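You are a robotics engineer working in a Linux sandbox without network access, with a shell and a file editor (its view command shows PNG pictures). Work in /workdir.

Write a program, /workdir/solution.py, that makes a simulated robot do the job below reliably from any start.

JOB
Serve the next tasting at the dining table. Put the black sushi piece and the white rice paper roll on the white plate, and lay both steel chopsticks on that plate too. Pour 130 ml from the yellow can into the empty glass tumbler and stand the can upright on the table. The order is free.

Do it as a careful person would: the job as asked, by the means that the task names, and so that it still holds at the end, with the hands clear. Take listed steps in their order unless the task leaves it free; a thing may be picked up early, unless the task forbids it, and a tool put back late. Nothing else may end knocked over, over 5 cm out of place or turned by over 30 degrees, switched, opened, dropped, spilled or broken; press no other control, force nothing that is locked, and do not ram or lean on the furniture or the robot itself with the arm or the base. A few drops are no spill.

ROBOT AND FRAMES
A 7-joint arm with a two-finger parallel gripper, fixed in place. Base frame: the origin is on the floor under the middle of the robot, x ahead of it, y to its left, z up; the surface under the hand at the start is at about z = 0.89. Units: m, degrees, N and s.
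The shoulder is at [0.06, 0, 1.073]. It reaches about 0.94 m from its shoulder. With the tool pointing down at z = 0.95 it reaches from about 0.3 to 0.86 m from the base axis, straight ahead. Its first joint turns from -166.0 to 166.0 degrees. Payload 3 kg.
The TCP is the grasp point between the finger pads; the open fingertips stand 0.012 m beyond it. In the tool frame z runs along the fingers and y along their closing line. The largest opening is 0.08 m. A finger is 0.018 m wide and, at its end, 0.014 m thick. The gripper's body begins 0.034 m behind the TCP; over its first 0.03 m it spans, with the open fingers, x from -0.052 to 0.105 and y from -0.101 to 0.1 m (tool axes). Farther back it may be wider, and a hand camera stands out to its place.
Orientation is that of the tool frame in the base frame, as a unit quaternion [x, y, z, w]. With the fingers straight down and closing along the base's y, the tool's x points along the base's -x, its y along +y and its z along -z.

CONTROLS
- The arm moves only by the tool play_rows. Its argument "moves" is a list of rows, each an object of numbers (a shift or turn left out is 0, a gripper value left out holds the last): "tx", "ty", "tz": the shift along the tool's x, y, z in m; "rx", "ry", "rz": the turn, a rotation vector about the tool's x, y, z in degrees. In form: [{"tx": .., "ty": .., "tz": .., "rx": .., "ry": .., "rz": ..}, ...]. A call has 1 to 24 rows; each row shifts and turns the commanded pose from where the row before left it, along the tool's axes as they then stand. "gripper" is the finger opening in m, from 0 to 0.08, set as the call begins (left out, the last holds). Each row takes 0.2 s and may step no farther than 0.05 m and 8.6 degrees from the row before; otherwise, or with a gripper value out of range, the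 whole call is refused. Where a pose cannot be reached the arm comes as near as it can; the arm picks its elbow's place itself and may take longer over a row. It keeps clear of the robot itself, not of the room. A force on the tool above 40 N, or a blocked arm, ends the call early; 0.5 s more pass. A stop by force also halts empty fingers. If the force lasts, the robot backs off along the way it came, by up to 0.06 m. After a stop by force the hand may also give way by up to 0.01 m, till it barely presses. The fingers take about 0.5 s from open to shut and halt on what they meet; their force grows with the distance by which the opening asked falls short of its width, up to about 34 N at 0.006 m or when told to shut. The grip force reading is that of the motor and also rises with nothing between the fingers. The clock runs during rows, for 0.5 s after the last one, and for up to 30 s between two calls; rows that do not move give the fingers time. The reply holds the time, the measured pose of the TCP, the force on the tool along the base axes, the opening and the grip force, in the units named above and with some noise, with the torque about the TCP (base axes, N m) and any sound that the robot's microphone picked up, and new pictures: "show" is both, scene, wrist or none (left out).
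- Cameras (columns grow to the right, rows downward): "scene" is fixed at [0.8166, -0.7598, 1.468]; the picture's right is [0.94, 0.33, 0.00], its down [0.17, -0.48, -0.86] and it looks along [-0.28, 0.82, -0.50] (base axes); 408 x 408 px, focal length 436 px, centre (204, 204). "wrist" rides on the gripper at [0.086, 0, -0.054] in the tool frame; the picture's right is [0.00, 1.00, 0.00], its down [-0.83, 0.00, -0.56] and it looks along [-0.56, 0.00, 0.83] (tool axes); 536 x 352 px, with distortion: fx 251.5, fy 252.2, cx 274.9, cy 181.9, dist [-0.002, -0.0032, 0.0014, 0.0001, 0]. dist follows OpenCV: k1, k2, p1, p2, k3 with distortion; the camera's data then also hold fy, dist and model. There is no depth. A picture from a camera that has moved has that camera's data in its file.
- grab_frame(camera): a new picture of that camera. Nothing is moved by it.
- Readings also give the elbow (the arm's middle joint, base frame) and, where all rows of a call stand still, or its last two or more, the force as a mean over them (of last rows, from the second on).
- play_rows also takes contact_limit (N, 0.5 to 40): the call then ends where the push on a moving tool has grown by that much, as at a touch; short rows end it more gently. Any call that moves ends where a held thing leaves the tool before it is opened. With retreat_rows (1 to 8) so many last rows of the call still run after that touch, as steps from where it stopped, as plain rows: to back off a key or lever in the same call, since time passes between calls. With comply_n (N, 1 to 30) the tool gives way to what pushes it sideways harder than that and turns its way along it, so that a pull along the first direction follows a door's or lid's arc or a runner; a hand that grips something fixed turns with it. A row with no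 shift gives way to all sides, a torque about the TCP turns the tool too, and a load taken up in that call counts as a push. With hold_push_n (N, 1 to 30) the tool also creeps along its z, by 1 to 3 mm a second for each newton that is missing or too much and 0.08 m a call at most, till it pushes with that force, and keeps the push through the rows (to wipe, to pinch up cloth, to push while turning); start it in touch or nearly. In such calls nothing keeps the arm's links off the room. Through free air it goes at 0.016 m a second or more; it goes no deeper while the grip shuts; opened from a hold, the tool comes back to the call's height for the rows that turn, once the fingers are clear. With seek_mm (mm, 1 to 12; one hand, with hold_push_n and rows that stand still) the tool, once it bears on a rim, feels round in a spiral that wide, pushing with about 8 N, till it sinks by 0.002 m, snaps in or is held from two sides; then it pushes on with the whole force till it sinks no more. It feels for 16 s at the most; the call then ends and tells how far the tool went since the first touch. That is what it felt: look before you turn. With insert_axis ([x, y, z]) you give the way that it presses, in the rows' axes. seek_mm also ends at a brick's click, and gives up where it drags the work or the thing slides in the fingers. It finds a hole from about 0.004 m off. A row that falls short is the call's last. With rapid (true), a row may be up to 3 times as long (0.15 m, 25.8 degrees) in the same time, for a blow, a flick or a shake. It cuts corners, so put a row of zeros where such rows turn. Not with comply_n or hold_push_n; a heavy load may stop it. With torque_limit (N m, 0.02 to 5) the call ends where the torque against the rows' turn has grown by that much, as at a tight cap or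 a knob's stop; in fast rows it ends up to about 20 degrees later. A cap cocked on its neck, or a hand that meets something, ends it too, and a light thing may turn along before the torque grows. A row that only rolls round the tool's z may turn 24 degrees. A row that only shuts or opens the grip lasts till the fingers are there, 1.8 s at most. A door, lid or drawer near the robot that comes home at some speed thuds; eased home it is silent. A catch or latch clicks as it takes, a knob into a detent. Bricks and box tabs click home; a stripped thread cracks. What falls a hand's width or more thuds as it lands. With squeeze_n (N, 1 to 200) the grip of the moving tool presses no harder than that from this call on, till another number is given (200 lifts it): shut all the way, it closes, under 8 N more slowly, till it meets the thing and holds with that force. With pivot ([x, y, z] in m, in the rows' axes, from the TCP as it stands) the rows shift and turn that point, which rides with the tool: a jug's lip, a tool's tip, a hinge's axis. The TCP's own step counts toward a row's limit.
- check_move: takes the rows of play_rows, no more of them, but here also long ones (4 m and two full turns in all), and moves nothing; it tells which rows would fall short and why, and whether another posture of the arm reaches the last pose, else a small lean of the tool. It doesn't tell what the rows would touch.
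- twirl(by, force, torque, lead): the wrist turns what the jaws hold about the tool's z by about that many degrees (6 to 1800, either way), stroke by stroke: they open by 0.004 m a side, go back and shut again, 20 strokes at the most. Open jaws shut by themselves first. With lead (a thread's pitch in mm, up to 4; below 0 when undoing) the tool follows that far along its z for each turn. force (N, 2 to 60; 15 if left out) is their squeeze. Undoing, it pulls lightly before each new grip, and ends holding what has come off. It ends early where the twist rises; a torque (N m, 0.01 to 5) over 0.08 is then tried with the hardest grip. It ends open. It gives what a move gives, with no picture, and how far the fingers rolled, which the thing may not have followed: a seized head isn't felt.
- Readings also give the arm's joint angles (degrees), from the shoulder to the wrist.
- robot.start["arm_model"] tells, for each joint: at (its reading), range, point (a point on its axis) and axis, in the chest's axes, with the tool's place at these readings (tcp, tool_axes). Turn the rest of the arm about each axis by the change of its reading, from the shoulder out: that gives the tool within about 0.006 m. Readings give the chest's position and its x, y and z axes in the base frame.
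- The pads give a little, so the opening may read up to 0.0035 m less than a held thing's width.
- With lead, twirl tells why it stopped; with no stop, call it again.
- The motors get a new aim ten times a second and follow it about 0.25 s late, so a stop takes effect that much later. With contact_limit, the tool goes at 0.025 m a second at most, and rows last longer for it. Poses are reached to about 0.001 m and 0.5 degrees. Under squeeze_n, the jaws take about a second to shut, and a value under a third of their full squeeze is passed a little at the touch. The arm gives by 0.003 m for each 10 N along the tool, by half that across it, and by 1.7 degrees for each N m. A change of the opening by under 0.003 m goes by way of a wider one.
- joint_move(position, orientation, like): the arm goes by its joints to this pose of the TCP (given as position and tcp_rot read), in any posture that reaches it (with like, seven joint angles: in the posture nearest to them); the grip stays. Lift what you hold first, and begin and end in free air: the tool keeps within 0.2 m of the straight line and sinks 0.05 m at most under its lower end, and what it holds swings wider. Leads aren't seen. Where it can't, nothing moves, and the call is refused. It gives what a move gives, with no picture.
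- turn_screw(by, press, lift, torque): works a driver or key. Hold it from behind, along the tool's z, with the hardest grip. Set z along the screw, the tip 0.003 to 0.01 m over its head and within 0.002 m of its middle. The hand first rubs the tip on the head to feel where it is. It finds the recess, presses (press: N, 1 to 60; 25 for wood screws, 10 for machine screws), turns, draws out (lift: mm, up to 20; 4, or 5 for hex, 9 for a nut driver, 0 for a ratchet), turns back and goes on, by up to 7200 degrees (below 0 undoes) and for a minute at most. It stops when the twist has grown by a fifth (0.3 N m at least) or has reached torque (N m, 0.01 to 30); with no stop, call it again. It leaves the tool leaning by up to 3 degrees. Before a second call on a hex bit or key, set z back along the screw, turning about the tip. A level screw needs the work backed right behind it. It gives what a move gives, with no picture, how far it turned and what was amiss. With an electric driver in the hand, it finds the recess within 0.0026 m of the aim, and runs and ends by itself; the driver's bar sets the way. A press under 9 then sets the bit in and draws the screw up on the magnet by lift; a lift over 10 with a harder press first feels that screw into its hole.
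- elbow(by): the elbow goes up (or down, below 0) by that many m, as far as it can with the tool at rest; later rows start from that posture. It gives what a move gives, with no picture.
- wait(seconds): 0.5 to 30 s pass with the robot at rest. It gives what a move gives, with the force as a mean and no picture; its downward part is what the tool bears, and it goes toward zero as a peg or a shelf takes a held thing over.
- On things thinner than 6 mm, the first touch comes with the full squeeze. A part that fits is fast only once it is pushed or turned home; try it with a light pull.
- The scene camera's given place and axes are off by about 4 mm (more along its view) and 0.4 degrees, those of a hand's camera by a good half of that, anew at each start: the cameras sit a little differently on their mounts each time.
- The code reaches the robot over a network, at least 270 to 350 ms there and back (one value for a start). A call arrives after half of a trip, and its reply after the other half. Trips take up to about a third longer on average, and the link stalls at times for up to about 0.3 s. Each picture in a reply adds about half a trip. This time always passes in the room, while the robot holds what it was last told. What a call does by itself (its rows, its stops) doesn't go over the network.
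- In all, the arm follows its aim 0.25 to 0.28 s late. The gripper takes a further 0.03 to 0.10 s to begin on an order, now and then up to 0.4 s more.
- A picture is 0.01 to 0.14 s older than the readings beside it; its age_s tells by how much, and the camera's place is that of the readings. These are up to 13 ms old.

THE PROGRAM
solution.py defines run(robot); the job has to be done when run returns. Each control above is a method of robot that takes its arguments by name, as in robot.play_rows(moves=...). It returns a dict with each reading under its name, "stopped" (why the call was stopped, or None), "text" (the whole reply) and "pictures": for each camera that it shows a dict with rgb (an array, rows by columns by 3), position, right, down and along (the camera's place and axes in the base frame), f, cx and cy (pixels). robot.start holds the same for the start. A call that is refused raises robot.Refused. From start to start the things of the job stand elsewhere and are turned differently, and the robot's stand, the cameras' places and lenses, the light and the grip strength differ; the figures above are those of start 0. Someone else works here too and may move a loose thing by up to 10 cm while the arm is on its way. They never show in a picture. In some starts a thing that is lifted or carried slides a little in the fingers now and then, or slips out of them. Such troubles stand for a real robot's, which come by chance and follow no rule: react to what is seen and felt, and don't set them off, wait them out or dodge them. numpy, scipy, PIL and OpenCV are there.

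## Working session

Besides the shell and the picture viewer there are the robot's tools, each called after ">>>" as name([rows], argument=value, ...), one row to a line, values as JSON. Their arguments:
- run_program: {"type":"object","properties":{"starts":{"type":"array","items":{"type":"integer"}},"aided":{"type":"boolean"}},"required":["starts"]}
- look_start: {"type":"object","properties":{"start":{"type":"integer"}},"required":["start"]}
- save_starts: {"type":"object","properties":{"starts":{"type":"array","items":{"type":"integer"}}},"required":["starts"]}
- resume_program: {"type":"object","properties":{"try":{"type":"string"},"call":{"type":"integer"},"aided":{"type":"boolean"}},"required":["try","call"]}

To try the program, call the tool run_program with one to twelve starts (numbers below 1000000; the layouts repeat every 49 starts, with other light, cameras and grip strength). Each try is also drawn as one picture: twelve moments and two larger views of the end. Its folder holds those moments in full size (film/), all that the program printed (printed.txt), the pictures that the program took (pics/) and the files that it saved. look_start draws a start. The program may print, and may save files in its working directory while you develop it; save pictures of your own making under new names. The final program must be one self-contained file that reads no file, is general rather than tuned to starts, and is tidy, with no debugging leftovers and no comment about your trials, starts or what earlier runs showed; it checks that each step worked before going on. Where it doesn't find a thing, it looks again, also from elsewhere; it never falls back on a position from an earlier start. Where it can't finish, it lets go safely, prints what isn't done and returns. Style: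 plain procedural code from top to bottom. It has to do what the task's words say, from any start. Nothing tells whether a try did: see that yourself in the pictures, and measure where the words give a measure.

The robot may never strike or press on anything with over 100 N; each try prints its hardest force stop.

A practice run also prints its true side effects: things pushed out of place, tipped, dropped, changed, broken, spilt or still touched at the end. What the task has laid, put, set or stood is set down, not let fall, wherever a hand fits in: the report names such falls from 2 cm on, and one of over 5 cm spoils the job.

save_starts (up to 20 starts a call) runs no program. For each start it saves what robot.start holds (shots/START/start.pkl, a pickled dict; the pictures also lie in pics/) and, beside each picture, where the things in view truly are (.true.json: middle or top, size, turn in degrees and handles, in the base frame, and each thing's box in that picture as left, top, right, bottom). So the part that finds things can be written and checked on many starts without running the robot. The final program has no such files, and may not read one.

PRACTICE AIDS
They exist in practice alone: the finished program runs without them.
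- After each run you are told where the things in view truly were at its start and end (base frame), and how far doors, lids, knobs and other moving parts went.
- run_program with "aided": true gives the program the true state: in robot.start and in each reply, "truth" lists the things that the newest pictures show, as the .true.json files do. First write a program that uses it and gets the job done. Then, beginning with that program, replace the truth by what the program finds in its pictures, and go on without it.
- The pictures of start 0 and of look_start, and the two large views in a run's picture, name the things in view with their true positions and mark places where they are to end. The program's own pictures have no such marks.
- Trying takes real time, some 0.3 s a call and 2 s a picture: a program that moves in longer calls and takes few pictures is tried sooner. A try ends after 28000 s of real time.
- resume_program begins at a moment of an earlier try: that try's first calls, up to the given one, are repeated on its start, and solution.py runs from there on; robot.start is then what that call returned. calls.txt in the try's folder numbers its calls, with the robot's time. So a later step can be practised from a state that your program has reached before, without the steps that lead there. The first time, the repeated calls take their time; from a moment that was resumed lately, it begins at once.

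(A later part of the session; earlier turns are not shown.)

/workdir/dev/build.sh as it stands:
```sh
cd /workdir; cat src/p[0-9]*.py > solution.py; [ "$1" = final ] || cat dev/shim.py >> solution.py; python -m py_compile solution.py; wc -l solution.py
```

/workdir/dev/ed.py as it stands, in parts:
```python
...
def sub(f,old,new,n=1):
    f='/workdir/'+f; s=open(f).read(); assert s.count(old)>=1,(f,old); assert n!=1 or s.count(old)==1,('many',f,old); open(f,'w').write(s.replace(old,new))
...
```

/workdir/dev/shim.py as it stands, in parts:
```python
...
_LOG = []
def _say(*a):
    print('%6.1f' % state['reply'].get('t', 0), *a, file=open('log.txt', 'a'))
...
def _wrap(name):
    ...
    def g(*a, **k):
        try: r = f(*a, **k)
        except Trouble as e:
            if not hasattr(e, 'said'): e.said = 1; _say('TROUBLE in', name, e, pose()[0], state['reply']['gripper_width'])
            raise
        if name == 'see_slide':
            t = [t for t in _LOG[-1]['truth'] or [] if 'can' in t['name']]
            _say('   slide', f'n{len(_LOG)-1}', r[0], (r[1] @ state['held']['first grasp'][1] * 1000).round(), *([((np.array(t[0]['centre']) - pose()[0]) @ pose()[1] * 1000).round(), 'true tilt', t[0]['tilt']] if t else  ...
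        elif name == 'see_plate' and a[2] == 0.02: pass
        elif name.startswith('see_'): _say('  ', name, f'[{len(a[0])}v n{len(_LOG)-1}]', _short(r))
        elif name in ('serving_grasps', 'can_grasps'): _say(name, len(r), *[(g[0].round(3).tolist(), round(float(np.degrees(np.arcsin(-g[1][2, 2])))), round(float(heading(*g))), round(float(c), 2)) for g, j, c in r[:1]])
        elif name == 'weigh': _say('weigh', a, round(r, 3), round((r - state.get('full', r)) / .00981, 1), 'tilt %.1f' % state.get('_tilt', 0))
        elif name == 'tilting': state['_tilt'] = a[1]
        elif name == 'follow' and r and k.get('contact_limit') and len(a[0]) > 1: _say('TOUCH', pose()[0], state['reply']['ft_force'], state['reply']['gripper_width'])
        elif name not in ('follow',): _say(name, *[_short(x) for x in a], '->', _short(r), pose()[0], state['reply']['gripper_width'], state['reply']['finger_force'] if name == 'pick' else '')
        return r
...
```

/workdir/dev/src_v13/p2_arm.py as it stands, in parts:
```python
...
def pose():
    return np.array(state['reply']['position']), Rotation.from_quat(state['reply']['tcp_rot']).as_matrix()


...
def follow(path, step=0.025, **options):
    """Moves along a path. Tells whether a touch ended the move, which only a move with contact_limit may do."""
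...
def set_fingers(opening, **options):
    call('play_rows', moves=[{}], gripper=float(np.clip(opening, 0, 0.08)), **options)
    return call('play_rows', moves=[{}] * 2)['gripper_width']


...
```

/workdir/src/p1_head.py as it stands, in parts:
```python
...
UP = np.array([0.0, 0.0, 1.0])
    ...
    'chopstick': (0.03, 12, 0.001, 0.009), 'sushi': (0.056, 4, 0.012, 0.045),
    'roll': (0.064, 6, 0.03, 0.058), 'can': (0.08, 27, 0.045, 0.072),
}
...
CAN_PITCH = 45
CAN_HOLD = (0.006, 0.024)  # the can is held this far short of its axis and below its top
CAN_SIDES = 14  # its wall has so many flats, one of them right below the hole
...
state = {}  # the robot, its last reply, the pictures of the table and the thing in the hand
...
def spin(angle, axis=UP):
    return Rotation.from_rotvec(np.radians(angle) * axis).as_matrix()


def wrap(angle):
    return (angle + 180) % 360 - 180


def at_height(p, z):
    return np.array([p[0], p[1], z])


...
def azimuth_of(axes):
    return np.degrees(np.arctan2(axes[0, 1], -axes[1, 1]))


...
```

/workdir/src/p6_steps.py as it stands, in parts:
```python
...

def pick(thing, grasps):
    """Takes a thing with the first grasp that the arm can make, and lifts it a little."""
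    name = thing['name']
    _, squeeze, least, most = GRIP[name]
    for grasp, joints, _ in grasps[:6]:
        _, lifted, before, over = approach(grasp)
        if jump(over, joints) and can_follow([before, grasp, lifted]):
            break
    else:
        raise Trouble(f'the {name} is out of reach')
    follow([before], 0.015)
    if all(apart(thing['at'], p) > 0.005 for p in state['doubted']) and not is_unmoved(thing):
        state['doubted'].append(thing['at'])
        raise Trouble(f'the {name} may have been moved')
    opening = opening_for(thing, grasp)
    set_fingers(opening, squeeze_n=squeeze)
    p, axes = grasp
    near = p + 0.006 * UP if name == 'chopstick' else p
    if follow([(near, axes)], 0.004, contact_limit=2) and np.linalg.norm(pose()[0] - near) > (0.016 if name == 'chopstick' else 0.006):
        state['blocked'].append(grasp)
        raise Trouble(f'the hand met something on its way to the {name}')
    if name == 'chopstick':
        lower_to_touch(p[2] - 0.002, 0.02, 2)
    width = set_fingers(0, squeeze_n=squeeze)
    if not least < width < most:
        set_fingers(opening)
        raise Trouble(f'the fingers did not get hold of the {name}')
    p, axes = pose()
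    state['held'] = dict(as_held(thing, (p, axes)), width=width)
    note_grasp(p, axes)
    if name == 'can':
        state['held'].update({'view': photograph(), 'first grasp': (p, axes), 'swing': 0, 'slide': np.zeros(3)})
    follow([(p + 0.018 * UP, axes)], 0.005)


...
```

```bash
cd /workdir; tail -n 32 runs/023_start*/log.txt
```

```text
==> runs/023_start22/log.txt <==
(6, 5, 4, 24, 0) 3 rel -0.2 tilt 2 short 10 depth 25 foot 0.89 moved 3 w 0.063 F 24.8 [1.0, 0.0, -2.5]
(6, 5, 4, 24, 0) -3 rel -0.3 tilt 2 short 11 depth 33 foot 0.895 moved 5 w 0.0629 F 25.1 [0.9, -0.8, 0.2]
(6, 5, 4, 24, 0) 7 rel -0.0 tilt 1 short 8 depth 24 foot 0.89 moved 1 w 0.0629 F 25.2 [-0.2, -0.3, 1.2]
(6, 5, 4, 24, 0) -7 rel -1.0 tilt 5 short 16 depth 38 foot 0.902 moved 10 w 0.0628 F 24.8 [-0.1, -0.5, 0.1]
(6, 5, 4, 24, 0) 10 rel 3.0 tilt 1 short 7 depth 25 foot 0.89 moved 0 w 0.0633 F 25.7 [1.0, 0.8, 0.6]
(6, 5, 4, 22, 4) 3 rel 0.1 tilt 0 short 7 depth 25 foot 0.89 moved 2 w 0.063 F 24.2 [1.9, -0.2, 4.1]
(6, 5, 4, 22, 4) -3 rel 0.0 tilt 0 short 7 depth 26 foot 0.89 moved 2 w 0.0631 F 25.1 [-0.9, 0.6, -0.3]
(6, 5, 4, 22, 4) 7 rel 0.0 tilt 0 short 8 depth 26 foot 0.89 moved 3 w 0.0626 F 25.0 [0.1, 0.3, 0.4]
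(6, 5, 4, 22, 4) -7 rel -0.1 tilt 0 short 7 depth 27 foot 0.89 moved 2 w 0.0627 F 25.1 [1.4, 0.0, 0.7]
(6, 5, 4, 22, 4) 10 rel 2.1 tilt 0 short 6 depth 26 foot 0.89 moved 2 w 0.0631 F 25.0 [-0.1, -1.2, -0.7]
(6, 4, 6, 21, 6) 3 rel 0.1 tilt 0 short 7 depth 28 foot 0.89 moved 4 w 0.0624 F 24.9 [-0.2, -0.4, 0.0]
(6, 4, 6, 21, 6) -3 rel 0.4 tilt 0 short 9 depth 28 foot 0.89 moved 2 w 0.0625 F 25.4 [0.9, 0.6, 0.6]
(6, 4, 6, 21, 6) 7 rel 2.3 tilt 0 short 10 depth 31 foot 0.892 moved 4 w 0.0628 F 24.8 [-0.8, 0.3, 0.5]
(6, 4, 6, 21, 6) -7 rel -0.9 tilt 0 short 7 depth 28 foot 0.89 moved 4 w 0.0628 F 24.6 [-1.1, 0.5, 0.4]
(6, 4, 6, 21, 6) 10 rel 4.0 tilt 2 short 12 depth 34 foot 0.894 moved 5 w 0.0631 F 25.2 [-0.2, -0.8, -0.7]
(4, 5, 4, 23, 2) 3 rel 0.0 tilt 2 short 7 depth 28 foot 0.89 moved 3 w 0.0624 F 25.2 [-0.4, 0.7, 0.7]
(4, 5, 4, 23, 2) -3 rel -0.2 tilt 2 short 10 depth 29 foot 0.892 moved 5 w 0.0626 F 25.5 [-0.3, -0.3, -1.2]
(4, 5, 4, 23, 2) 7 rel -0.0 tilt 0 short 7 depth 25 foot 0.89 moved 3 w 0.0628 F 24.7 [1.1, -0.4, 1.3]
(4, 5, 4, 23, 2) -7 rel 0.2 tilt 2 short 9 depth 26 foot 0.89 moved 3 w 0.0625 F 25.2 [-0.2, -0.1, -1.1]
(4, 5, 4, 23, 2) 10 rel 0.7 tilt 0 short 6 depth 24 foot 0.89 moved 1 w 0.0624 F 25.7 [1.4, 0.6, 1.1]
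(10, 4, 5, 22, 4) 3 rel 0.0 tilt 0 short 7 depth 24 foot 0.89 moved 0 w 0.0622 F 26.2 [2.2, -1.0, 4.0]
(10, 4, 5, 22, 4) -3 rel 0.2 tilt 0 short 7 depth 24 foot 0.89 moved 0 w 0.0622 F 24.7 [0.8, -0.1, 3.3]
(10, 4, 5, 22, 4) 7 rel -0.0 tilt 0 short 7 depth 25 foot 0.89 moved 1 w 0.0623 F 25.1 [-0.5, -0.2, 0.7]
(10, 4, 5, 22, 4) -7 rel -0.8 tilt 0 short 9 depth 25 foot 0.89 moved 3 w 0.0623 F 25.6 [-0.2, 1.1, 3.3]
(10, 4, 5, 22, 4) 10 rel 7.3 tilt 0 short 9 depth 24 foot 0.89 moved 2 w 0.0633 F 24.6 [2.1, 0.4, 4.2]
(6, 3, 8, 23, 3) 3 rel -0.2 tilt 0 short 7 depth 27 foot 0.89 moved 1 w 0.0624 F 25.8 [0.3, 0.6, 0.4]
(6, 3, 8, 23, 3) -3 rel -0.2 tilt 0 short 7 depth 27 foot 0.89 moved 2 w 0.0625 F 25.4 [-0.5, 0.4, 0.1]
(6, 3, 8, 23, 3) 7 rel 2.1 tilt 0 short 7 depth 26 foot 0.89 moved 1 w 0.0627 F 25.7 [0.8, 0.0, -0.2]
(6, 3, 8, 23, 3) -7 rel 0.0 tilt 0 short 11 depth 25 foot 0.89 moved 4 w 0.0621 F 25.2 [0.6, 1.0, 0.5]
(6, 3, 8, 23, 3) 10 rel 3.9 tilt 0 short 5 depth 26 foot 0.89 moved 1 w 0.0629 F 25.3 [0.0, -0.3, 0.8]

==> runs/023_start76/log.txt <==
(6, 5, 4, 24, 0) 3 rel 0.0 tilt 1 short 7 depth 27 foot 0.891 moved 1 w 0.0631 F 24.1 [0.0, -0.9, -2.7]
(6, 5, 4, 24, 0) -3 rel 0.1 tilt 1 short 8 depth 28 foot 0.893 moved 2 w 0.0632 F 26.4 [0.6, 0.0, 0.5]
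(6, 5, 4, 24, 0) 7 rel 1.0 tilt 0 short 7 depth 26 foot 0.893 moved 3 w 0.0631 F 24.8 [-1.2, 0.3, -2.7]
(6, 5, 4, 24, 0) -7 rel -4.0 tilt 2 short 5 depth 29 foot 0.893 moved 0 w 0.064 F 24.5 [-0.1, 1.1, -2.5]
(6, 5, 4, 24, 0) 10 rel 12.1 tilt 1 short 7 depth 28 foot 0.892 moved 3 w 0.0645 F 21.7 [-0.9, 0.0, -1.6]
(6, 5, 4, 22, 4) 3 rel 0.3 tilt 4 short 7 depth 30 foot 0.891 moved 2 w 0.0629 F 26.6 [0.2, -0.2, 0.2]
(6, 5, 4, 22, 4) -3 rel 0.2 tilt 0 short 5 depth 26 foot 0.89 moved 1 w 0.0631 F 22.5 [0.2, -0.5, 1.3]
(6, 5, 4, 22, 4) 7 rel -0.0 tilt 1 short 9 depth 28 foot 0.891 moved 2 w 0.063 F 24.8 [-0.2, -0.2, -0.2]
(6, 5, 4, 22, 4) -7 rel 0.1 tilt 1 short 8 depth 28 foot 0.891 moved 3 w 0.0629 F 24.8 [-0.1, -0.1, 0.3]
(6, 5, 4, 22, 4) 10 rel 12.1 tilt 0 short 10 depth 32 foot 0.895 moved 4 w 0.0646 F 21.7 [-0.6, 0.6, -0.1]
(6, 4, 6, 21, 6) 3 rel -0.1 tilt 1 short 8 depth 29 foot 0.891 moved 2 w 0.0628 F 24.2 [0.2, -1.4, 0.0]
(6, 4, 6, 21, 6) -3 rel -0.1 tilt 0 short 13 depth 35 foot 0.893 moved 8 w 0.063 F 25.1 [0.1, 0.2, -3.3]
(6, 4, 6, 21, 6) 7 rel 0.2 tilt 0 short 8 depth 29 foot 0.89 moved 3 w 0.063 F 25.1 [0.7, -0.3, 0.4]
(6, 4, 6, 21, 6) -7 rel 0.1 tilt 1 short 12 depth 35 foot 0.896 moved 7 w 0.0629 F 24.9 [0.8, 0.9, 0.7]
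(6, 4, 6, 21, 6) 10 rel 7.2 tilt 0 short 6 depth 28 foot 0.89 moved 3 w 0.0642 F 23.5 [-0.8, -0.7, 1.7]
(4, 5, 4, 23, 2) 3 rel 0.1 tilt 0 short 10 depth 25 foot 0.89 moved 2 w 0.0631 F 25.2 [-0.1, 0.3, 0.7]
(4, 5, 4, 23, 2) -3 rel 0.0 tilt 7 short 14 depth 29 foot 0.889 moved 8 w 0.0628 F 24.9 [0.0, -0.1, -0.2]
(4, 5, 4, 23, 2) 7 rel 0.1 tilt 0 short 8 depth 25 foot 0.89 moved 2 w 0.0632 F 24.6 [0.2, 0.3, 1.0]
(4, 5, 4, 23, 2) -7 rel -0.1 tilt 4 short 12 depth 28 foot 0.891 moved 7 w 0.0631 F 24.2 [-0.7, -0.5, -0.3]
(4, 5, 4, 23, 2) 10 rel 11.7 tilt 1 short 9 depth 28 foot 0.891 moved 4 w 0.0647 F 21.5 [0.5, -0.4, 0.3]
(10, 4, 5, 22, 4) 3 rel 0.1 tilt 0 short 5 depth 24 foot 0.89 moved -1 w 0.0633 F 23.9 [-1.2, -0.8, 2.9]
(10, 4, 5, 22, 4) -3 rel -0.0 tilt 0 short 5 depth 24 foot 0.89 moved 0 w 0.0631 F 23.7 [0.9, 0.4, 3.9]
(10, 4, 5, 22, 4) 7 rel 3.6 tilt 0 short 9 depth 24 foot 0.89 moved 1 w 0.0636 F 24.3 [-0.6, 0.6, 2.5]
(10, 4, 5, 22, 4) -7 rel -5.2 tilt 1 short 7 depth 24 foot 0.89 moved 1 w 0.0641 F 24.7 [-0.2, 0.3, 0.7]
(10, 4, 5, 22, 4) 10 rel 6.8 tilt 0 short 5 depth 24 foot 0.89 moved 0 w 0.0645 F 22.6 [0.8, 0.9, 3.7]
(6, 3, 8, 23, 3) 3 rel 0.2 tilt 0 short 5 depth 26 foot 0.89 moved -3 w 0.0626 F 24.4 [0.9, -0.1, 1.0]
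(6, 3, 8, 23, 3) -3 rel 0.1 tilt 0 short 5 depth 25 foot 0.89 moved -1 w 0.0631 F 23.8 [-0.8, 1.0, 1.4]
(6, 3, 8, 23, 3) 7 rel 0.2 tilt 1 short 9 depth 31 foot 0.892 moved 3 w 0.0628 F 26.1 [0.5, -0.5, -0.4]
(6, 3, 8, 23, 3) -7 rel -1.1 tilt 0 short 7 depth 25 foot 0.89 moved 1 w 0.0632 F 25.3 [0.4, 0.4, 0.7]
(6, 3, 8, 23, 3) 10 rel 9.9 tilt 1 short 7 depth 28 foot 0.891 moved 0 w 0.0644 F 25.3 [0.5, 0.3, -2.1]
```

```bash
cd /workdir; cat > /tmp/e7.py <<'EOF'
exec(open('/workdir/dev/ed.py').read())
sub('src/p1_head.py',"'can': (0.08, 27,","'can': (0.08, 8,")
sub('src/p1_head.py',"CAN_HOLD = (0.006, 0.024) ","CAN_SQUEEZE = 28  # N, once the can is seated between the pads\nCAN_HOLD = (0.005, 0.024) ")
sub('src/p6_steps.py',"""def pick(thing, grasps):""",'''def seat_can(z):
    """Rocks the lightly shut hand down to height z, so that the can turns till its flats lie on the pads. Then grips it."""
    p, axes = pose()
    rocks = [3.5, -3.5] * 8 + [0]
    follow([(at_height(p, height), spin(rock, axes[:, 1]) @ axes) for rock, height in zip(rocks, np.linspace(p[2], z, len(rocks)))])
    return set_fingers(0, squeeze_n=CAN_SQUEEZE)


def pick(thing, grasps):''')
sub('src/p6_steps.py',"""    near = p + 0.006 * UP if name == 'chopstick' else p
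""","""    near = p + {'chopstick': 0.006, 'can': 0.003}.get(name, 0) * UP
""")
sub('src/p6_steps.py',"""    width = set_fingers(0, squeeze_n=squeeze)
    if not least""","""    width = set_fingers(0, squeeze_n=squeeze)
    if name == 'can' and least < width < most:
        width = seat_can(p[2])
    if not least""")
sub('dev/shim.py',"""'true tilt', t[0]['tilt']]""","""'true tilt', t[0]['tilt']]""")
sub('dev/shim.py',"""        elif name == 'see_plate' and""","""        elif name == 'pick' and a[0]['name'] == 'can':
            t = [t for t in _LOG[-1]['truth'] or [] if 'can' in t['name']]
            _say('pick can', pose()[0], 'w', state['reply']['gripper_width'], 'F', state['reply']['finger_force'], 'hole', round(wrap(a[0]['opening'] - azimuth_of(pose()[1]))), *(['rel', round(wrap(14 * (t[0]['yaw'] - azimuth_of(pose()[1]))) / 14, 1), ((np.array(t[0]['centre']) - _LOG[-1]['pose'][0]) @ pose()[1] * 1000).round()] if t else []))
        elif name == 'see_plate' and""")
EOF
python /tmp/e7.py; bash dev/build.sh; python dev/t_route.py 019_start27 018_start32 019_start23
```

```text
1379 solution.py
019_start27 ch c0.4 p80 sh0 as0 sk-0 n33 z40 room13 t3/2 | ch c0.8 p80 sh-20 as-0 sk0 n40 z45 room12 t3/2 | su c2.5 p72 sh0 as0 sk0 n27 z100 room12 t0/3 | ro c3.3 p74 sh0 as0 sk0 n39 z79 room5 t1/2 | foot 0.02 n171 ca c-0.1 p45 sh-3 as-4 sk46 n19 z31 room26 t2/1 |
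018_start32 ch c0.0 p90 sh0 as0 sk0 n21 z40 room24 t3/1 | ch c0.0 p90 sh0 as0 sk0 n15 z45 room20 t3/1 | su c0.0 p90 sh0 as0 sk0 n27 z75 room14 t0/1 | ro c0.6 p82 sh0 as0 sk0 n30 z75 room17 t1/1 | foot 0.02 n25 ca c1.8 p45 sh2 as-5 sk-71 n51 z26 room13 t2/4 |
019_start23 ch c0.0 p90 sh0 as0 sk0 n17 z40 room13 t3/1 | ch c0.0 p90 sh0 as0 sk0 n16 z43 room17 t3/1 | su c0.0 p90 sh0 as0 sk0 n20 z75 room28 t0/1 | ro c0.7 p72 sh0 as0 sk0 n29 z75 room17 t1/2 | foot 0.02 n231 ca c0.1 p45 sh-4 as-3 sk30 n20 z26 room46 t2/2 |
```

```bash
cd /workdir; for s in 23 28 31 33; do echo == $s; grep -B7 -A1 "TROUBLE" runs/019_start$s/log.txt | grep -v "see_plate\|locate plate" | cut -c1-170; done; echo == 27;  grep -m1 -B7 -A8 "TROUBLE" runs/019_start27/log.txt | cut -c1-170
```

```text
== 23
 356.3    see_roll [2v n38] roll [0.864  0.2737] yaw 35 sc 1.27
 356.3 locate roll -> roll [0.864  0.2737] yaw 35 sc 1.27 [0.8031 0.2333 1.1233] 0.08 
 356.3 serving_grasps 45 ([0.864, 0.274, 0.97], 72, 196, 0.72)
 363.8    see_roll [1v n39] roll [0.864  0.2736] yaw 35 sc 1.18
 363.8    see_roll [1v n39] roll [0.864  0.2736] yaw 35 sc 1.18
 363.8 is_unmoved roll [0.864  0.2737] yaw 35 sc 1.27 -> True [0.8461 0.2625 1.0333] 0.08 
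 373.2 TROUBLE in pick the hand met something on its way to the roll [0.8602 0.2685 0.9877] 0.0646
== 28
  80.7    see_chopstick [2v n14] chopstick [ 0.6117 -0.1166] yaw 43 sc 0.74
  80.7 locate chopstick 1 -> chopstick 1 [ 0.6117 -0.1166] yaw 43 sc 0.74 [ 0.6621 -0.1947  1.1202] 0.0798 
  80.7 serving_grasps 722 ([0.612, -0.117, 0.904], 90, 55, 0.0)
  94.8    see_chopstick [1v n15] chopstick [ 0.6106 -0.1177] yaw 43 sc 0.70
  94.8    see_chopstick [1v n15] chopstick [ 0.631  -0.0986] yaw 43 sc 0.72
  94.8 is_unmoved chopstick 1 [ 0.6117 -0.1166] yaw 43 sc 0.74 -> True [ 0.6117 -0.1159  0.9696] 0.0798 
 113.7 lower_to_touch 0.902 0.02 2 -> None [ 0.6121 -0.1163  0.9024] 0.0302 
 119.7 TROUBLE in pick the fingers did not get hold of the chopstick [ 0.6121 -0.1164  0.9024] 0.0301
== 31
 206.4    see_chopstick [2v n22] chopstick [ 0.314  -0.2908] yaw 72 sc 0.78
 206.4 locate chopstick 2 -> chopstick 2 [ 0.314  -0.2908] yaw 72 sc 0.78 [ 0.3923 -0.3398  1.1198] 0.0801 
 206.4 serving_grasps 742 ([0.314, -0.291, 0.904], 90, -60, 0.0)
 220.2    see_chopstick [1v n23] chopstick [ 0.3128 -0.2934] yaw 73 sc 0.72
 220.2    see_chopstick [1v n23] chopstick [ 0.3066 -0.3131] yaw 73 sc 0.72
 220.2 is_unmoved chopstick 2 [ 0.314  -0.2908] yaw 72 sc 0.78 -> True [ 0.3135 -0.2904  0.9683] 0.0801 
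 239.1 lower_to_touch 0.902 0.02 2 -> None [ 0.3135 -0.2905  0.9023] 0.0297 
 245.2 TROUBLE in pick the fingers did not get hold of the chopstick [ 0.3144 -0.2906  0.9024] 0.0298
--
 612.7 can_grasps 69 ([0.745, 0.372, 0.988], 45, -105, -0.01)
 618.2    see_can [1v n54] can [0.7456 0.3753] yaw 0 sc 0.38
 618.2    see_can [1v n54] can [0.7456 0.3753] yaw 0 sc 0.38
 618.2 is_unmoved can [0.7445 0.3757] yaw 0 sc 0.44 open 57 -> True [0.7564 0.327  1.0337] 0.0797 
 631.6 pick can [0.7445 0.3757] yaw 0 sc 0.44 open 57 <69> -> None [0.7443 0.3712 1.0056] 0.0641 23.8
 638.3 TOUCH [0.7194 0.3888 1.0139] [0.0, 0.5, 0.1] 0.0647
 638.3    slide n56 0 [-13.   0.  15.] [-41.   0.  49.] true tilt 0 0.0647
 638.3 TROUBLE in carry the can slid in the fingers [0.7194 0.3888 1.0139] 0.0647
 660.6    see_tumbler [2v n58] tumbler [0.2362 0.5311] yaw 0 sc 0.70
== 33
  77.6 serving_grasps 655 ([0.471, -0.01, 0.904], 90, 61, 0.0)
  93.0    see_chopstick [1v n15] chopstick [ 0.4732 -0.0081] yaw 59 sc 0.73
  93.0    see_chopstick [1v n15] chopstick [0.4826 0.0077] yaw 59 sc 0.73
  93.0 is_unmoved chopstick 1 [ 0.4708 -0.0103] yaw 59 sc 0.78 -> True [ 0.4702 -0.01    0.969 ] 0.0799 
 112.1 lower_to_touch 0.902 0.02 2 -> None [ 0.471  -0.0106  0.9025] 0.0304 
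 117.8 pick chopstick 1 [ 0.4708 -0.0103] yaw 59 sc 0.78 <655> -> None [ 0.4713 -0.0113  0.9197] 0.0037 8.9
 122.7 STOP play_rows stopped in row 5: the held thing left the tool; the commanded pose is now the measured one
 124.5 TROUBLE in follow the chopstick slipped out of the fingers [0.501  0.0079 0.9221] 0.0
== 27
  77.6    see_chopstick [2v n14] chopstick [ 0.5244 -0.0954] yaw 45 sc 0.76
  77.6 locate chopstick 1 -> chopstick 1 [ 0.5244 -0.0954] yaw 45 sc 0.76 [ 0.5772 -0.1728  1.1201] 0.0799 
  77.6 serving_grasps 604 ([0.524, -0.095, 0.905], 80, 56, 0.46)
  93.2    see_chopstick [1v n15] chopstick [ 0.5269 -0.0924] yaw 45 sc 0.74
  93.2    see_chopstick [1v n15] chopstick [ 0.5346 -0.0848] yaw 45 sc 0.75
  93.2 is_unmoved chopstick 1 [ 0.5244 -0.0954] yaw 45 sc 0.76 -> True [ 0.5327 -0.0885  0.9705] 0.0799 
 111.4 lower_to_touch 0.9033805266351489 0.02 2 -> None [ 0.5235 -0.0944  0.904 ] 0.0302 
 117.4 TROUBLE in pick the fingers did not get hold of the chopstick [ 0.5237 -0.094   0.904 ] 0.0299
 130.3    see_plate [2v n17] plate [0.3243 0.1197] yaw 0 sc 0.75
 130.3 locate plate -> plate [0.3243 0.1197] yaw 0 sc 0.75 [0.3956 0.0317 1.1158] 0.0799 
 135.9    see_chopstick [2v n19] chopstick [ 0.5831 -0.1209] yaw 43 sc 0.78
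 135.9    see_chopstick [1v n19] chopstick [ 0.583  -0.1211] yaw 43 sc 0.76
 135.9    see_chopstick [1v n19] chopstick [ 0.583  -0.1207] yaw 45 sc 0.80
 153.0    see_chopstick [2v n21] chopstick [ 0.5828 -0.1205] yaw 45 sc 0.79
 153.0 locate chopstick 1 -> chopstick 1 [ 0.5828 -0.1205] yaw 45 sc 0.79 [ 0.489  -0.1239  1.1202] 0.0799 
 153.0 serving_grasps 672 ([0.583, -0.121, 0.905], 80, 58, 0.46)
```

```bash
cd /workdir && ls && wc -l src/*.py && cat dev/build.sh && cat src/p1_head.py src/p2_*.py
```

```text
__pycache__
dev
pics
runs
shots
solution.py
src
start0
  158 src/p1_head.py
  163 src/p2_arm.py
  324 src/p3_vision.py
  117 src/p4_find.py
  239 src/p5_plan.py
  326 src/p6_steps.py
 1327 total
cd /workdir; cat src/p[0-9]*.py > solution.py; [ "$1" = final ] || cat dev/shim.py >> solution.py; python -m py_compile solution.py; wc -l solution.py
"""Serves a tasting: two chopsticks, the sushi piece and the rice paper roll go onto the plate,
and 130 ml go from the can into the tumbler.

Things are found with the wrist camera, set down by touch, and the drink is measured by weight.
Lengths are in m, angles in degrees, places in the base frame. A pose is a pair (place, axes).
"""
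import itertools

import cv2
import numpy as np
from scipy.ndimage import grey_erosion, maximum_filter1d
from scipy.optimize import least_squares
from scipy.spatial.transform import Rotation

UP = np.array([0.0, 0.0, 1.0])
TABLE, BOARD, PLATE_FLOOR, PLATE_RIM, TUMBLER_RIM, CAN_TOP = 0.89, 0.945, 0.898, 0.91, 0.982, 1.01
CUTLERY_TOP, CLUTTER_TOP, FOOD_TOP, BOX_TOP = 0.896, 0.925, 0.992, 1.04
FREE_AIR = 1.1
NEARBY, EVERYWHERE = 0.14, 0.95
CELL = 0.008  # of the height map

# Outlines from above: half length, half width, corner radius.
OUTLINE = {
    'table': (0.7, 0.4125, 0.01), 'board': (0.231, 0.18, 0.015), 'plate': (0.099, 0.099, 0.099),
    'tumbler': (0.0385, 0.0385, 0.0385), 'can': (0.033, 0.033, 0.033), 'lid': (0.028, 0.028, 0.028),
    'chopstick': (0.115, 0.002, 0.002), 'sushi': (0.02, 0.013, 0.012), 'roll': (0.047, 0.022, 0.018),
}
HEIGHT = {'plate': 0.02, 'tumbler': 0.092, 'can': 0.12, 'chopstick': 0.005, 'sushi': 0.031, 'roll': 0.047}

# The least score at which a close look counts as having found a thing.
SURE = {'plate': 0.35, 'tumbler': 0.4, 'can': 0.25, 'chopstick': 0.5, 'sushi': 0.7, 'roll': 0.75}

# Opening on the way in, squeeze (N), and the least and greatest width of a good hold.
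GRIP = {
    'chopstick': (0.03, 12, 0.001, 0.009), 'sushi': (0.056, 4, 0.012, 0.045),
    'roll': (0.064, 6, 0.03, 0.058), 'can': (0.08, 8, 0.045, 0.072),
}

# Places on the plate, along and across the way the chopsticks lie, in the order of serving.
SLOTS = {'chopstick 1': (0, 0.057), 'chopstick 2': (0, 0.032), 'sushi': (0.05, -0.022), 'roll': (-0.027, -0.023)}

PORTION = 130.0  # ml
NEWTON_PER_ML = 0.00981
HALF_TILT = 48  # here the camera looks past the can at the tumbler
DRY_TILT = 63  # up to this tilt nothing leaves the can
ML_PER_DEGREE = 8.5  # what leaves it for each further degree
CAN_PITCH = 45
CAN_SQUEEZE = 28  # N, once the can is seated between the pads
CAN_HOLD = (0.005, 0.024)  # the can is held this far short of its axis and below its top
CAN_SIDES = 14  # its wall has so many flats, one of them right below the hole
CAMERA = np.array([0.086, 0.0, -0.054])  # in the tool frame

state = {}  # the robot, its last reply, the pictures of the table and the thing in the hand
known = {}  # where each thing was last seen


class Trouble(Exception):
    """A step did not work."""


# ---------------------------------------------------------------- geometry

def direction(angle):
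    a = np.radians(angle)
    return np.stack([np.cos(a), np.sin(a), 0 * a], -1)


def spin(angle, axis=UP):
    return Rotation.from_rotvec(np.radians(angle) * axis).as_matrix()


def wrap(angle):
    return (angle + 180) % 360 - 180


def at_height(p, z):
    return np.array([p[0], p[1], z])


def apart(a, b):
    return np.linalg.norm((a - b)[..., :2], axis=-1)


def bearing(p):
    """Direction of a place as seen from the arm's first axis."""
    d = p - state['axis']
    return np.degrees(np.arctan2(d[..., 1], d[..., 0]))


def reach(p):
    return apart(p, state['axis'])


def polar(angle, radius, z):
    return at_height(state['axis'] + radius * direction(angle), z)


def tool_axes(azimuth, pitch):
    """Fingers pointing toward azimuth and by pitch below the level, with the camera on top."""
    u, b = direction(azimuth), np.radians(pitch)
    x, z = np.sin(b) * u + np.cos(b) * UP, np.cos(b) * u - np.sin(b) * UP
    return np.stack([x, np.cross(z, x), z], -1)


def azimuth_of(axes):
    return np.degrees(np.arctan2(axes[0, 1], -axes[1, 1]))


def heading(p, axes):
    """The tool's turn about the vertical against its bearing, counted as the last joint runs."""
    twist = np.degrees(np.arctan2(-axes[..., 1, 0] - axes[..., 0, 1], axes[..., 1, 1] - axes[..., 0, 0]))
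    return wrap(twist - bearing(p) - 42) + 42


def outside(name, along, across):
    """Distance from the outline of a thing, below 0 within it."""
    length, width, corner = OUTLINE[name]
    a, b = abs(along) - length + corner, abs(across) - width + corner
    return np.hypot(np.maximum(a, 0), np.maximum(b, 0)) + np.minimum(np.maximum(a, b), 0) - corner


def distance_to(thing, points):
    d = points - thing['at']
    return outside(thing['name'], d @ direction(thing['yaw']), d @ direction(thing['yaw'] + 90))


def level_grid(centre, half, step, z):
    ticks = step * np.arange(-round(half / step), round(half / step) + 1)
    x, y = np.meshgrid(centre[0] + ticks, centre[1] + ticks)
    return np.stack([x, y, z + 0 * x], -1)


def block(x, y, z):
    """Points that fill a box with these ranges."""
    ticks = [np.linspace(lo, hi, 1 + int(np.ceil((hi - lo) / 0.014))) for lo, hi in (x, y, z)]
    return np.stack(np.meshgrid(*ticks), -1).reshape(-1, 3)


def finger_points(opening):
    """The two fingers in the tool frame."""
    sections = ((0.012, 0, 0.014), (-0.008, 0, 0.016), (-0.034, 0.005, 0.027))
    one = np.array([(x, opening / 2 + y, z) for x in (-0.009, 0.009) for z, *sides in sections for y in sides])
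    return [one, one * [1, -1, 1]]


def body_points(thing):
    """Points that fill a thing where it stands."""
    length, width, _ = OUTLINE[thing['name']]
    points = block((-length, length), (-width, width), (0, HEIGHT[thing['name']]))
    points = points[outside(thing['name'], points[:, 0], points[:, 1]) < 0.003]
    return points @ spin(thing['yaw']).T + at_height(thing['at'], thing['foot'])


# Palm, camera, the box across from it and the wrist, in the tool frame.
HAND = np.concatenate([
    block((-0.022, 0.022), (-0.101, 0.101), (-0.09, -0.034)), block((0.07, 0.11), (-0.018, 0.018), (-0.08, -0.04)),
    block((-0.052, -0.025), (-0.02, 0.02), (-0.075, -0.036)), block((-0.06, 0.06), (-0.06, 0.06), (-0.24, -0.115))[::3],
])


# ---------------------------------------------------------------- the arm

def learn_arm(start):
    model, chest, frame = start['arm_model'], np.array(start['chest position']), np.array(start['chest axes'])
    axis = np.array(model['axis']) @ frame
    state['arm'] = dict(
        at=np.radians(model['at']), range=np.radians(model['range']), point=np.array(model['point']) @ frame + chest,
        axis=axis / np.linalg.norm(axis, axis=1, keepdims=True), tcp=model['tcp'] @ frame + chest,
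        tool=Rotation.from_matrix((np.array(model['tool_axes']) @ frame).T).as_matrix())
    state['axis'] = at_height(state['arm']['point'][0], 0)


def forward(joints):
    """Places, axes and Jacobians of the tool for rows of joint angles in radians."""
    arm = state['arm']
    turn, shift, axes, points = np.tile(np.eye(3), (len(joints), 1, 1)), 0, [], []
    for axis, point, angle in zip(arm['axis'], arm['point'], (joints - arm['at']).T):
        axes.append(turn @ axis)
        points.append(turn @ point + shift)
        turn = turn @ Rotation.from_rotvec(np.outer(angle, axis)).as_matrix()
        shift = points[-1] - turn @ point
    tcp, axes, points = turn @ arm['tcp'] + shift, np.stack(axes, 1), np.stack(points, 1)
    return tcp, turn @ arm['tool'], np.concatenate([np.cross(axes, tcp[:, None] - points), 0.3 * axes], 2).swapaxes(1, 2)


def solve(poses, joints=None):
    """Joint angles for each pose, and the room in degrees that they leave: below 0 for a pose out of reach."""
    places, axes = (np.array(part) for part in zip(*poses))
    low, high = state['arm']['range'].T
    if joints is None:
        joints = np.tile(np.radians([0, 10, 0, 110, 0, 65, 0]), (len(places), 1))
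        joints[:, 0], joints[:, 6] = np.radians(bearing(places)), -np.radians(heading(places, axes))
    for settling in np.arange(30) >= 24:
        tcp, tool, jacobian = forward(joints)
        miss = np.c_[places - tcp, 0.3 * Rotation.from_matrix(axes @ tool.swapaxes(1, 2)).as_rotvec()]
        ease = -0.25 * ((2 * joints - low - high) / (high - low)) ** 5 - 0.05 * joints * (np.arange(7) == 2)
        ease = (ease * ~settling)[..., None]
        damped = jacobian @ jacobian.swapaxes(1, 2) + 1e-4 * np.eye(6)
        step = (ease + jacobian.swapaxes(1, 2) @ np.linalg.solve(damped, miss[..., None] - jacobian @ ease))[..., 0]
        joints = np.clip(joints + step / np.maximum(1, abs(step).max(1, keepdims=True) / 0.3), low, high)
    room = np.minimum(joints - low, high - joints).min(1)
    room = np.degrees(np.minimum(room, joints[:, 3] - np.radians(27)))
    return joints, np.where(np.linalg.norm(miss, axis=1) < 0.002, room, -90)


def solve_paths(paths):
    """For paths of equal length: the joint angles at their ends and the least room on the way."""
    joints, least = None, np.inf
    for poses in zip(*paths):
        joints, room = solve(poses, joints)
        least = np.minimum(least, room)
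    return joints, least


def call(control, **arguments):
    try:
        reply = getattr(state['robot'], control)(**arguments)
    except state['robot'].Refused as refusal:
        raise Trouble(f'{control} was refused: {refusal}')
    if 'position' in reply:
        state['reply'] = reply
    return reply


def pose():
    return np.array(state['reply']['position']), Rotation.from_quat(state['reply']['tcp_rot']).as_matrix()


def rows_along(path, step, turn):
    """Rows that lead from the present pose through the poses of a path."""
    rows = []
    for (p0, axes0), (p1, axes1) in zip([pose(), *path], path):
        rotation = Rotation.from_matrix(axes0.T @ axes1).as_rotvec(degrees=True)
        count = max(1, int(np.ceil(max(np.linalg.norm(p1 - p0) / step, np.linalg.norm(rotation) / turn))))
        for i in range(count):
            shift = (axes0 @ spin(i / count, rotation)).T @ (p1 - p0)
            rows.append(dict(zip(('tx', 'ty', 'tz', 'rx', 'ry', 'rz'), (np.r_[shift, rotation] / count).tolist())))
    return rows


def can_follow(path):
    some = [path[i] for i in np.unique(np.linspace(0, len(path) - 1, 24).round().astype(int))]
    return 'would fall short' not in call('check_move', moves=rows_along(some, np.inf, np.inf))


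def check_hold():
    """Raises if the thing that was in the hand is gone; it is then sought below where that happened."""
    held = state['held']
    if held and state['reply']['gripper_width'] < GRIP[held['name']][2]:
        known[held['key']]['at'] = at_height(pose()[0], held['at'][2])
        state['held'] = None
        raise Trouble(f"the {held['name']} slipped out of the fingers")


def follow(path, step=0.025, **options):
    """Moves along a path. Tells whether a touch ended the move, which only a move with contact_limit may do."""
    rows = rows_along(path, step, 6.0) + [{}]
    for first in range(0, len(rows), 24):
        stopped = call('play_rows', moves=rows[first:first + 24], **options)['stopped']
        if stopped and 'force' not in stopped:
            call('play_rows', moves=[{}] * 5)
        check_hold()
        if stopped and 'contact_limit' in options and 'force' in stopped:
            return True
        if stopped:
            raise Trouble(f'a move was stopped: {stopped}')
    (p, axes), (goal, goal_axes) = pose(), path[-1]
    if np.linalg.norm(p - goal) > 0.012 or Rotation.from_matrix(axes.T @ goal_axes).magnitude() > np.radians(3):
        raise Trouble('a move fell short')
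    return False


def set_fingers(opening, **options):
    call('play_rows', moves=[{}], gripper=float(np.clip(opening, 0, 0.08)), **options)
    return call('play_rows', moves=[{}] * 2)['gripper_width']


def above(p, axes):
    """The pose in free air over a low one; far out it is drawn in, to stay within reach."""
    rise = max(0, FREE_AIR - p[2])
    return polar(bearing(p), reach(p) - 0.35 * rise * (reach(p) > 0.68), p[2] + rise), axes


def rise():
    p, axes = pose()
    if p[2] < FREE_AIR - 0.015:
        back = p - 0.04 * axes[:, 2]
        follow([(back, axes), above(back, axes)])


def jump(goal, joints):
    """Takes the empty hand through free air to a pose; tells whether it got there."""
    rise()
    try:
        call('joint_move', position=goal[0].tolist(), orientation=Rotation.from_matrix(goal[1]).as_quat().tolist(),
             like=np.degrees(joints).tolist())
    except Trouble:
        return False
    return np.linalg.norm(pose()[0] - goal[0]) < 0.01


def lower_to_touch(z, margin, force):
    """Lowers the hand until it feels the support that is expected with the hand at height z."""
    p, axes = pose()
    follow([(at_height(p, min(p[2], z + margin)), axes)], 0.004, contact_limit=force + 1)
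    for _ in range(4):
        before = pose()[0][2]
        if not follow([(at_height(p, z - 0.012), axes)], 0.001, contact_limit=force):
            raise Trouble('nothing was felt below the hand')
        if pose()[0][2] < z + 0.004 or pose()[0][2] > before - 0.002:
            break
    if pose()[0][2] > z + margin + 0.005:
        raise Trouble('something is in the way below the hand')


def weigh(seconds):
    """Mean upward force on the hand."""
    count = int(np.ceil(seconds / 30))
    force = np.mean([call('wait', seconds=seconds / count)['mean force'][2] for _ in range(count)])
    check_hold()
    return force
```

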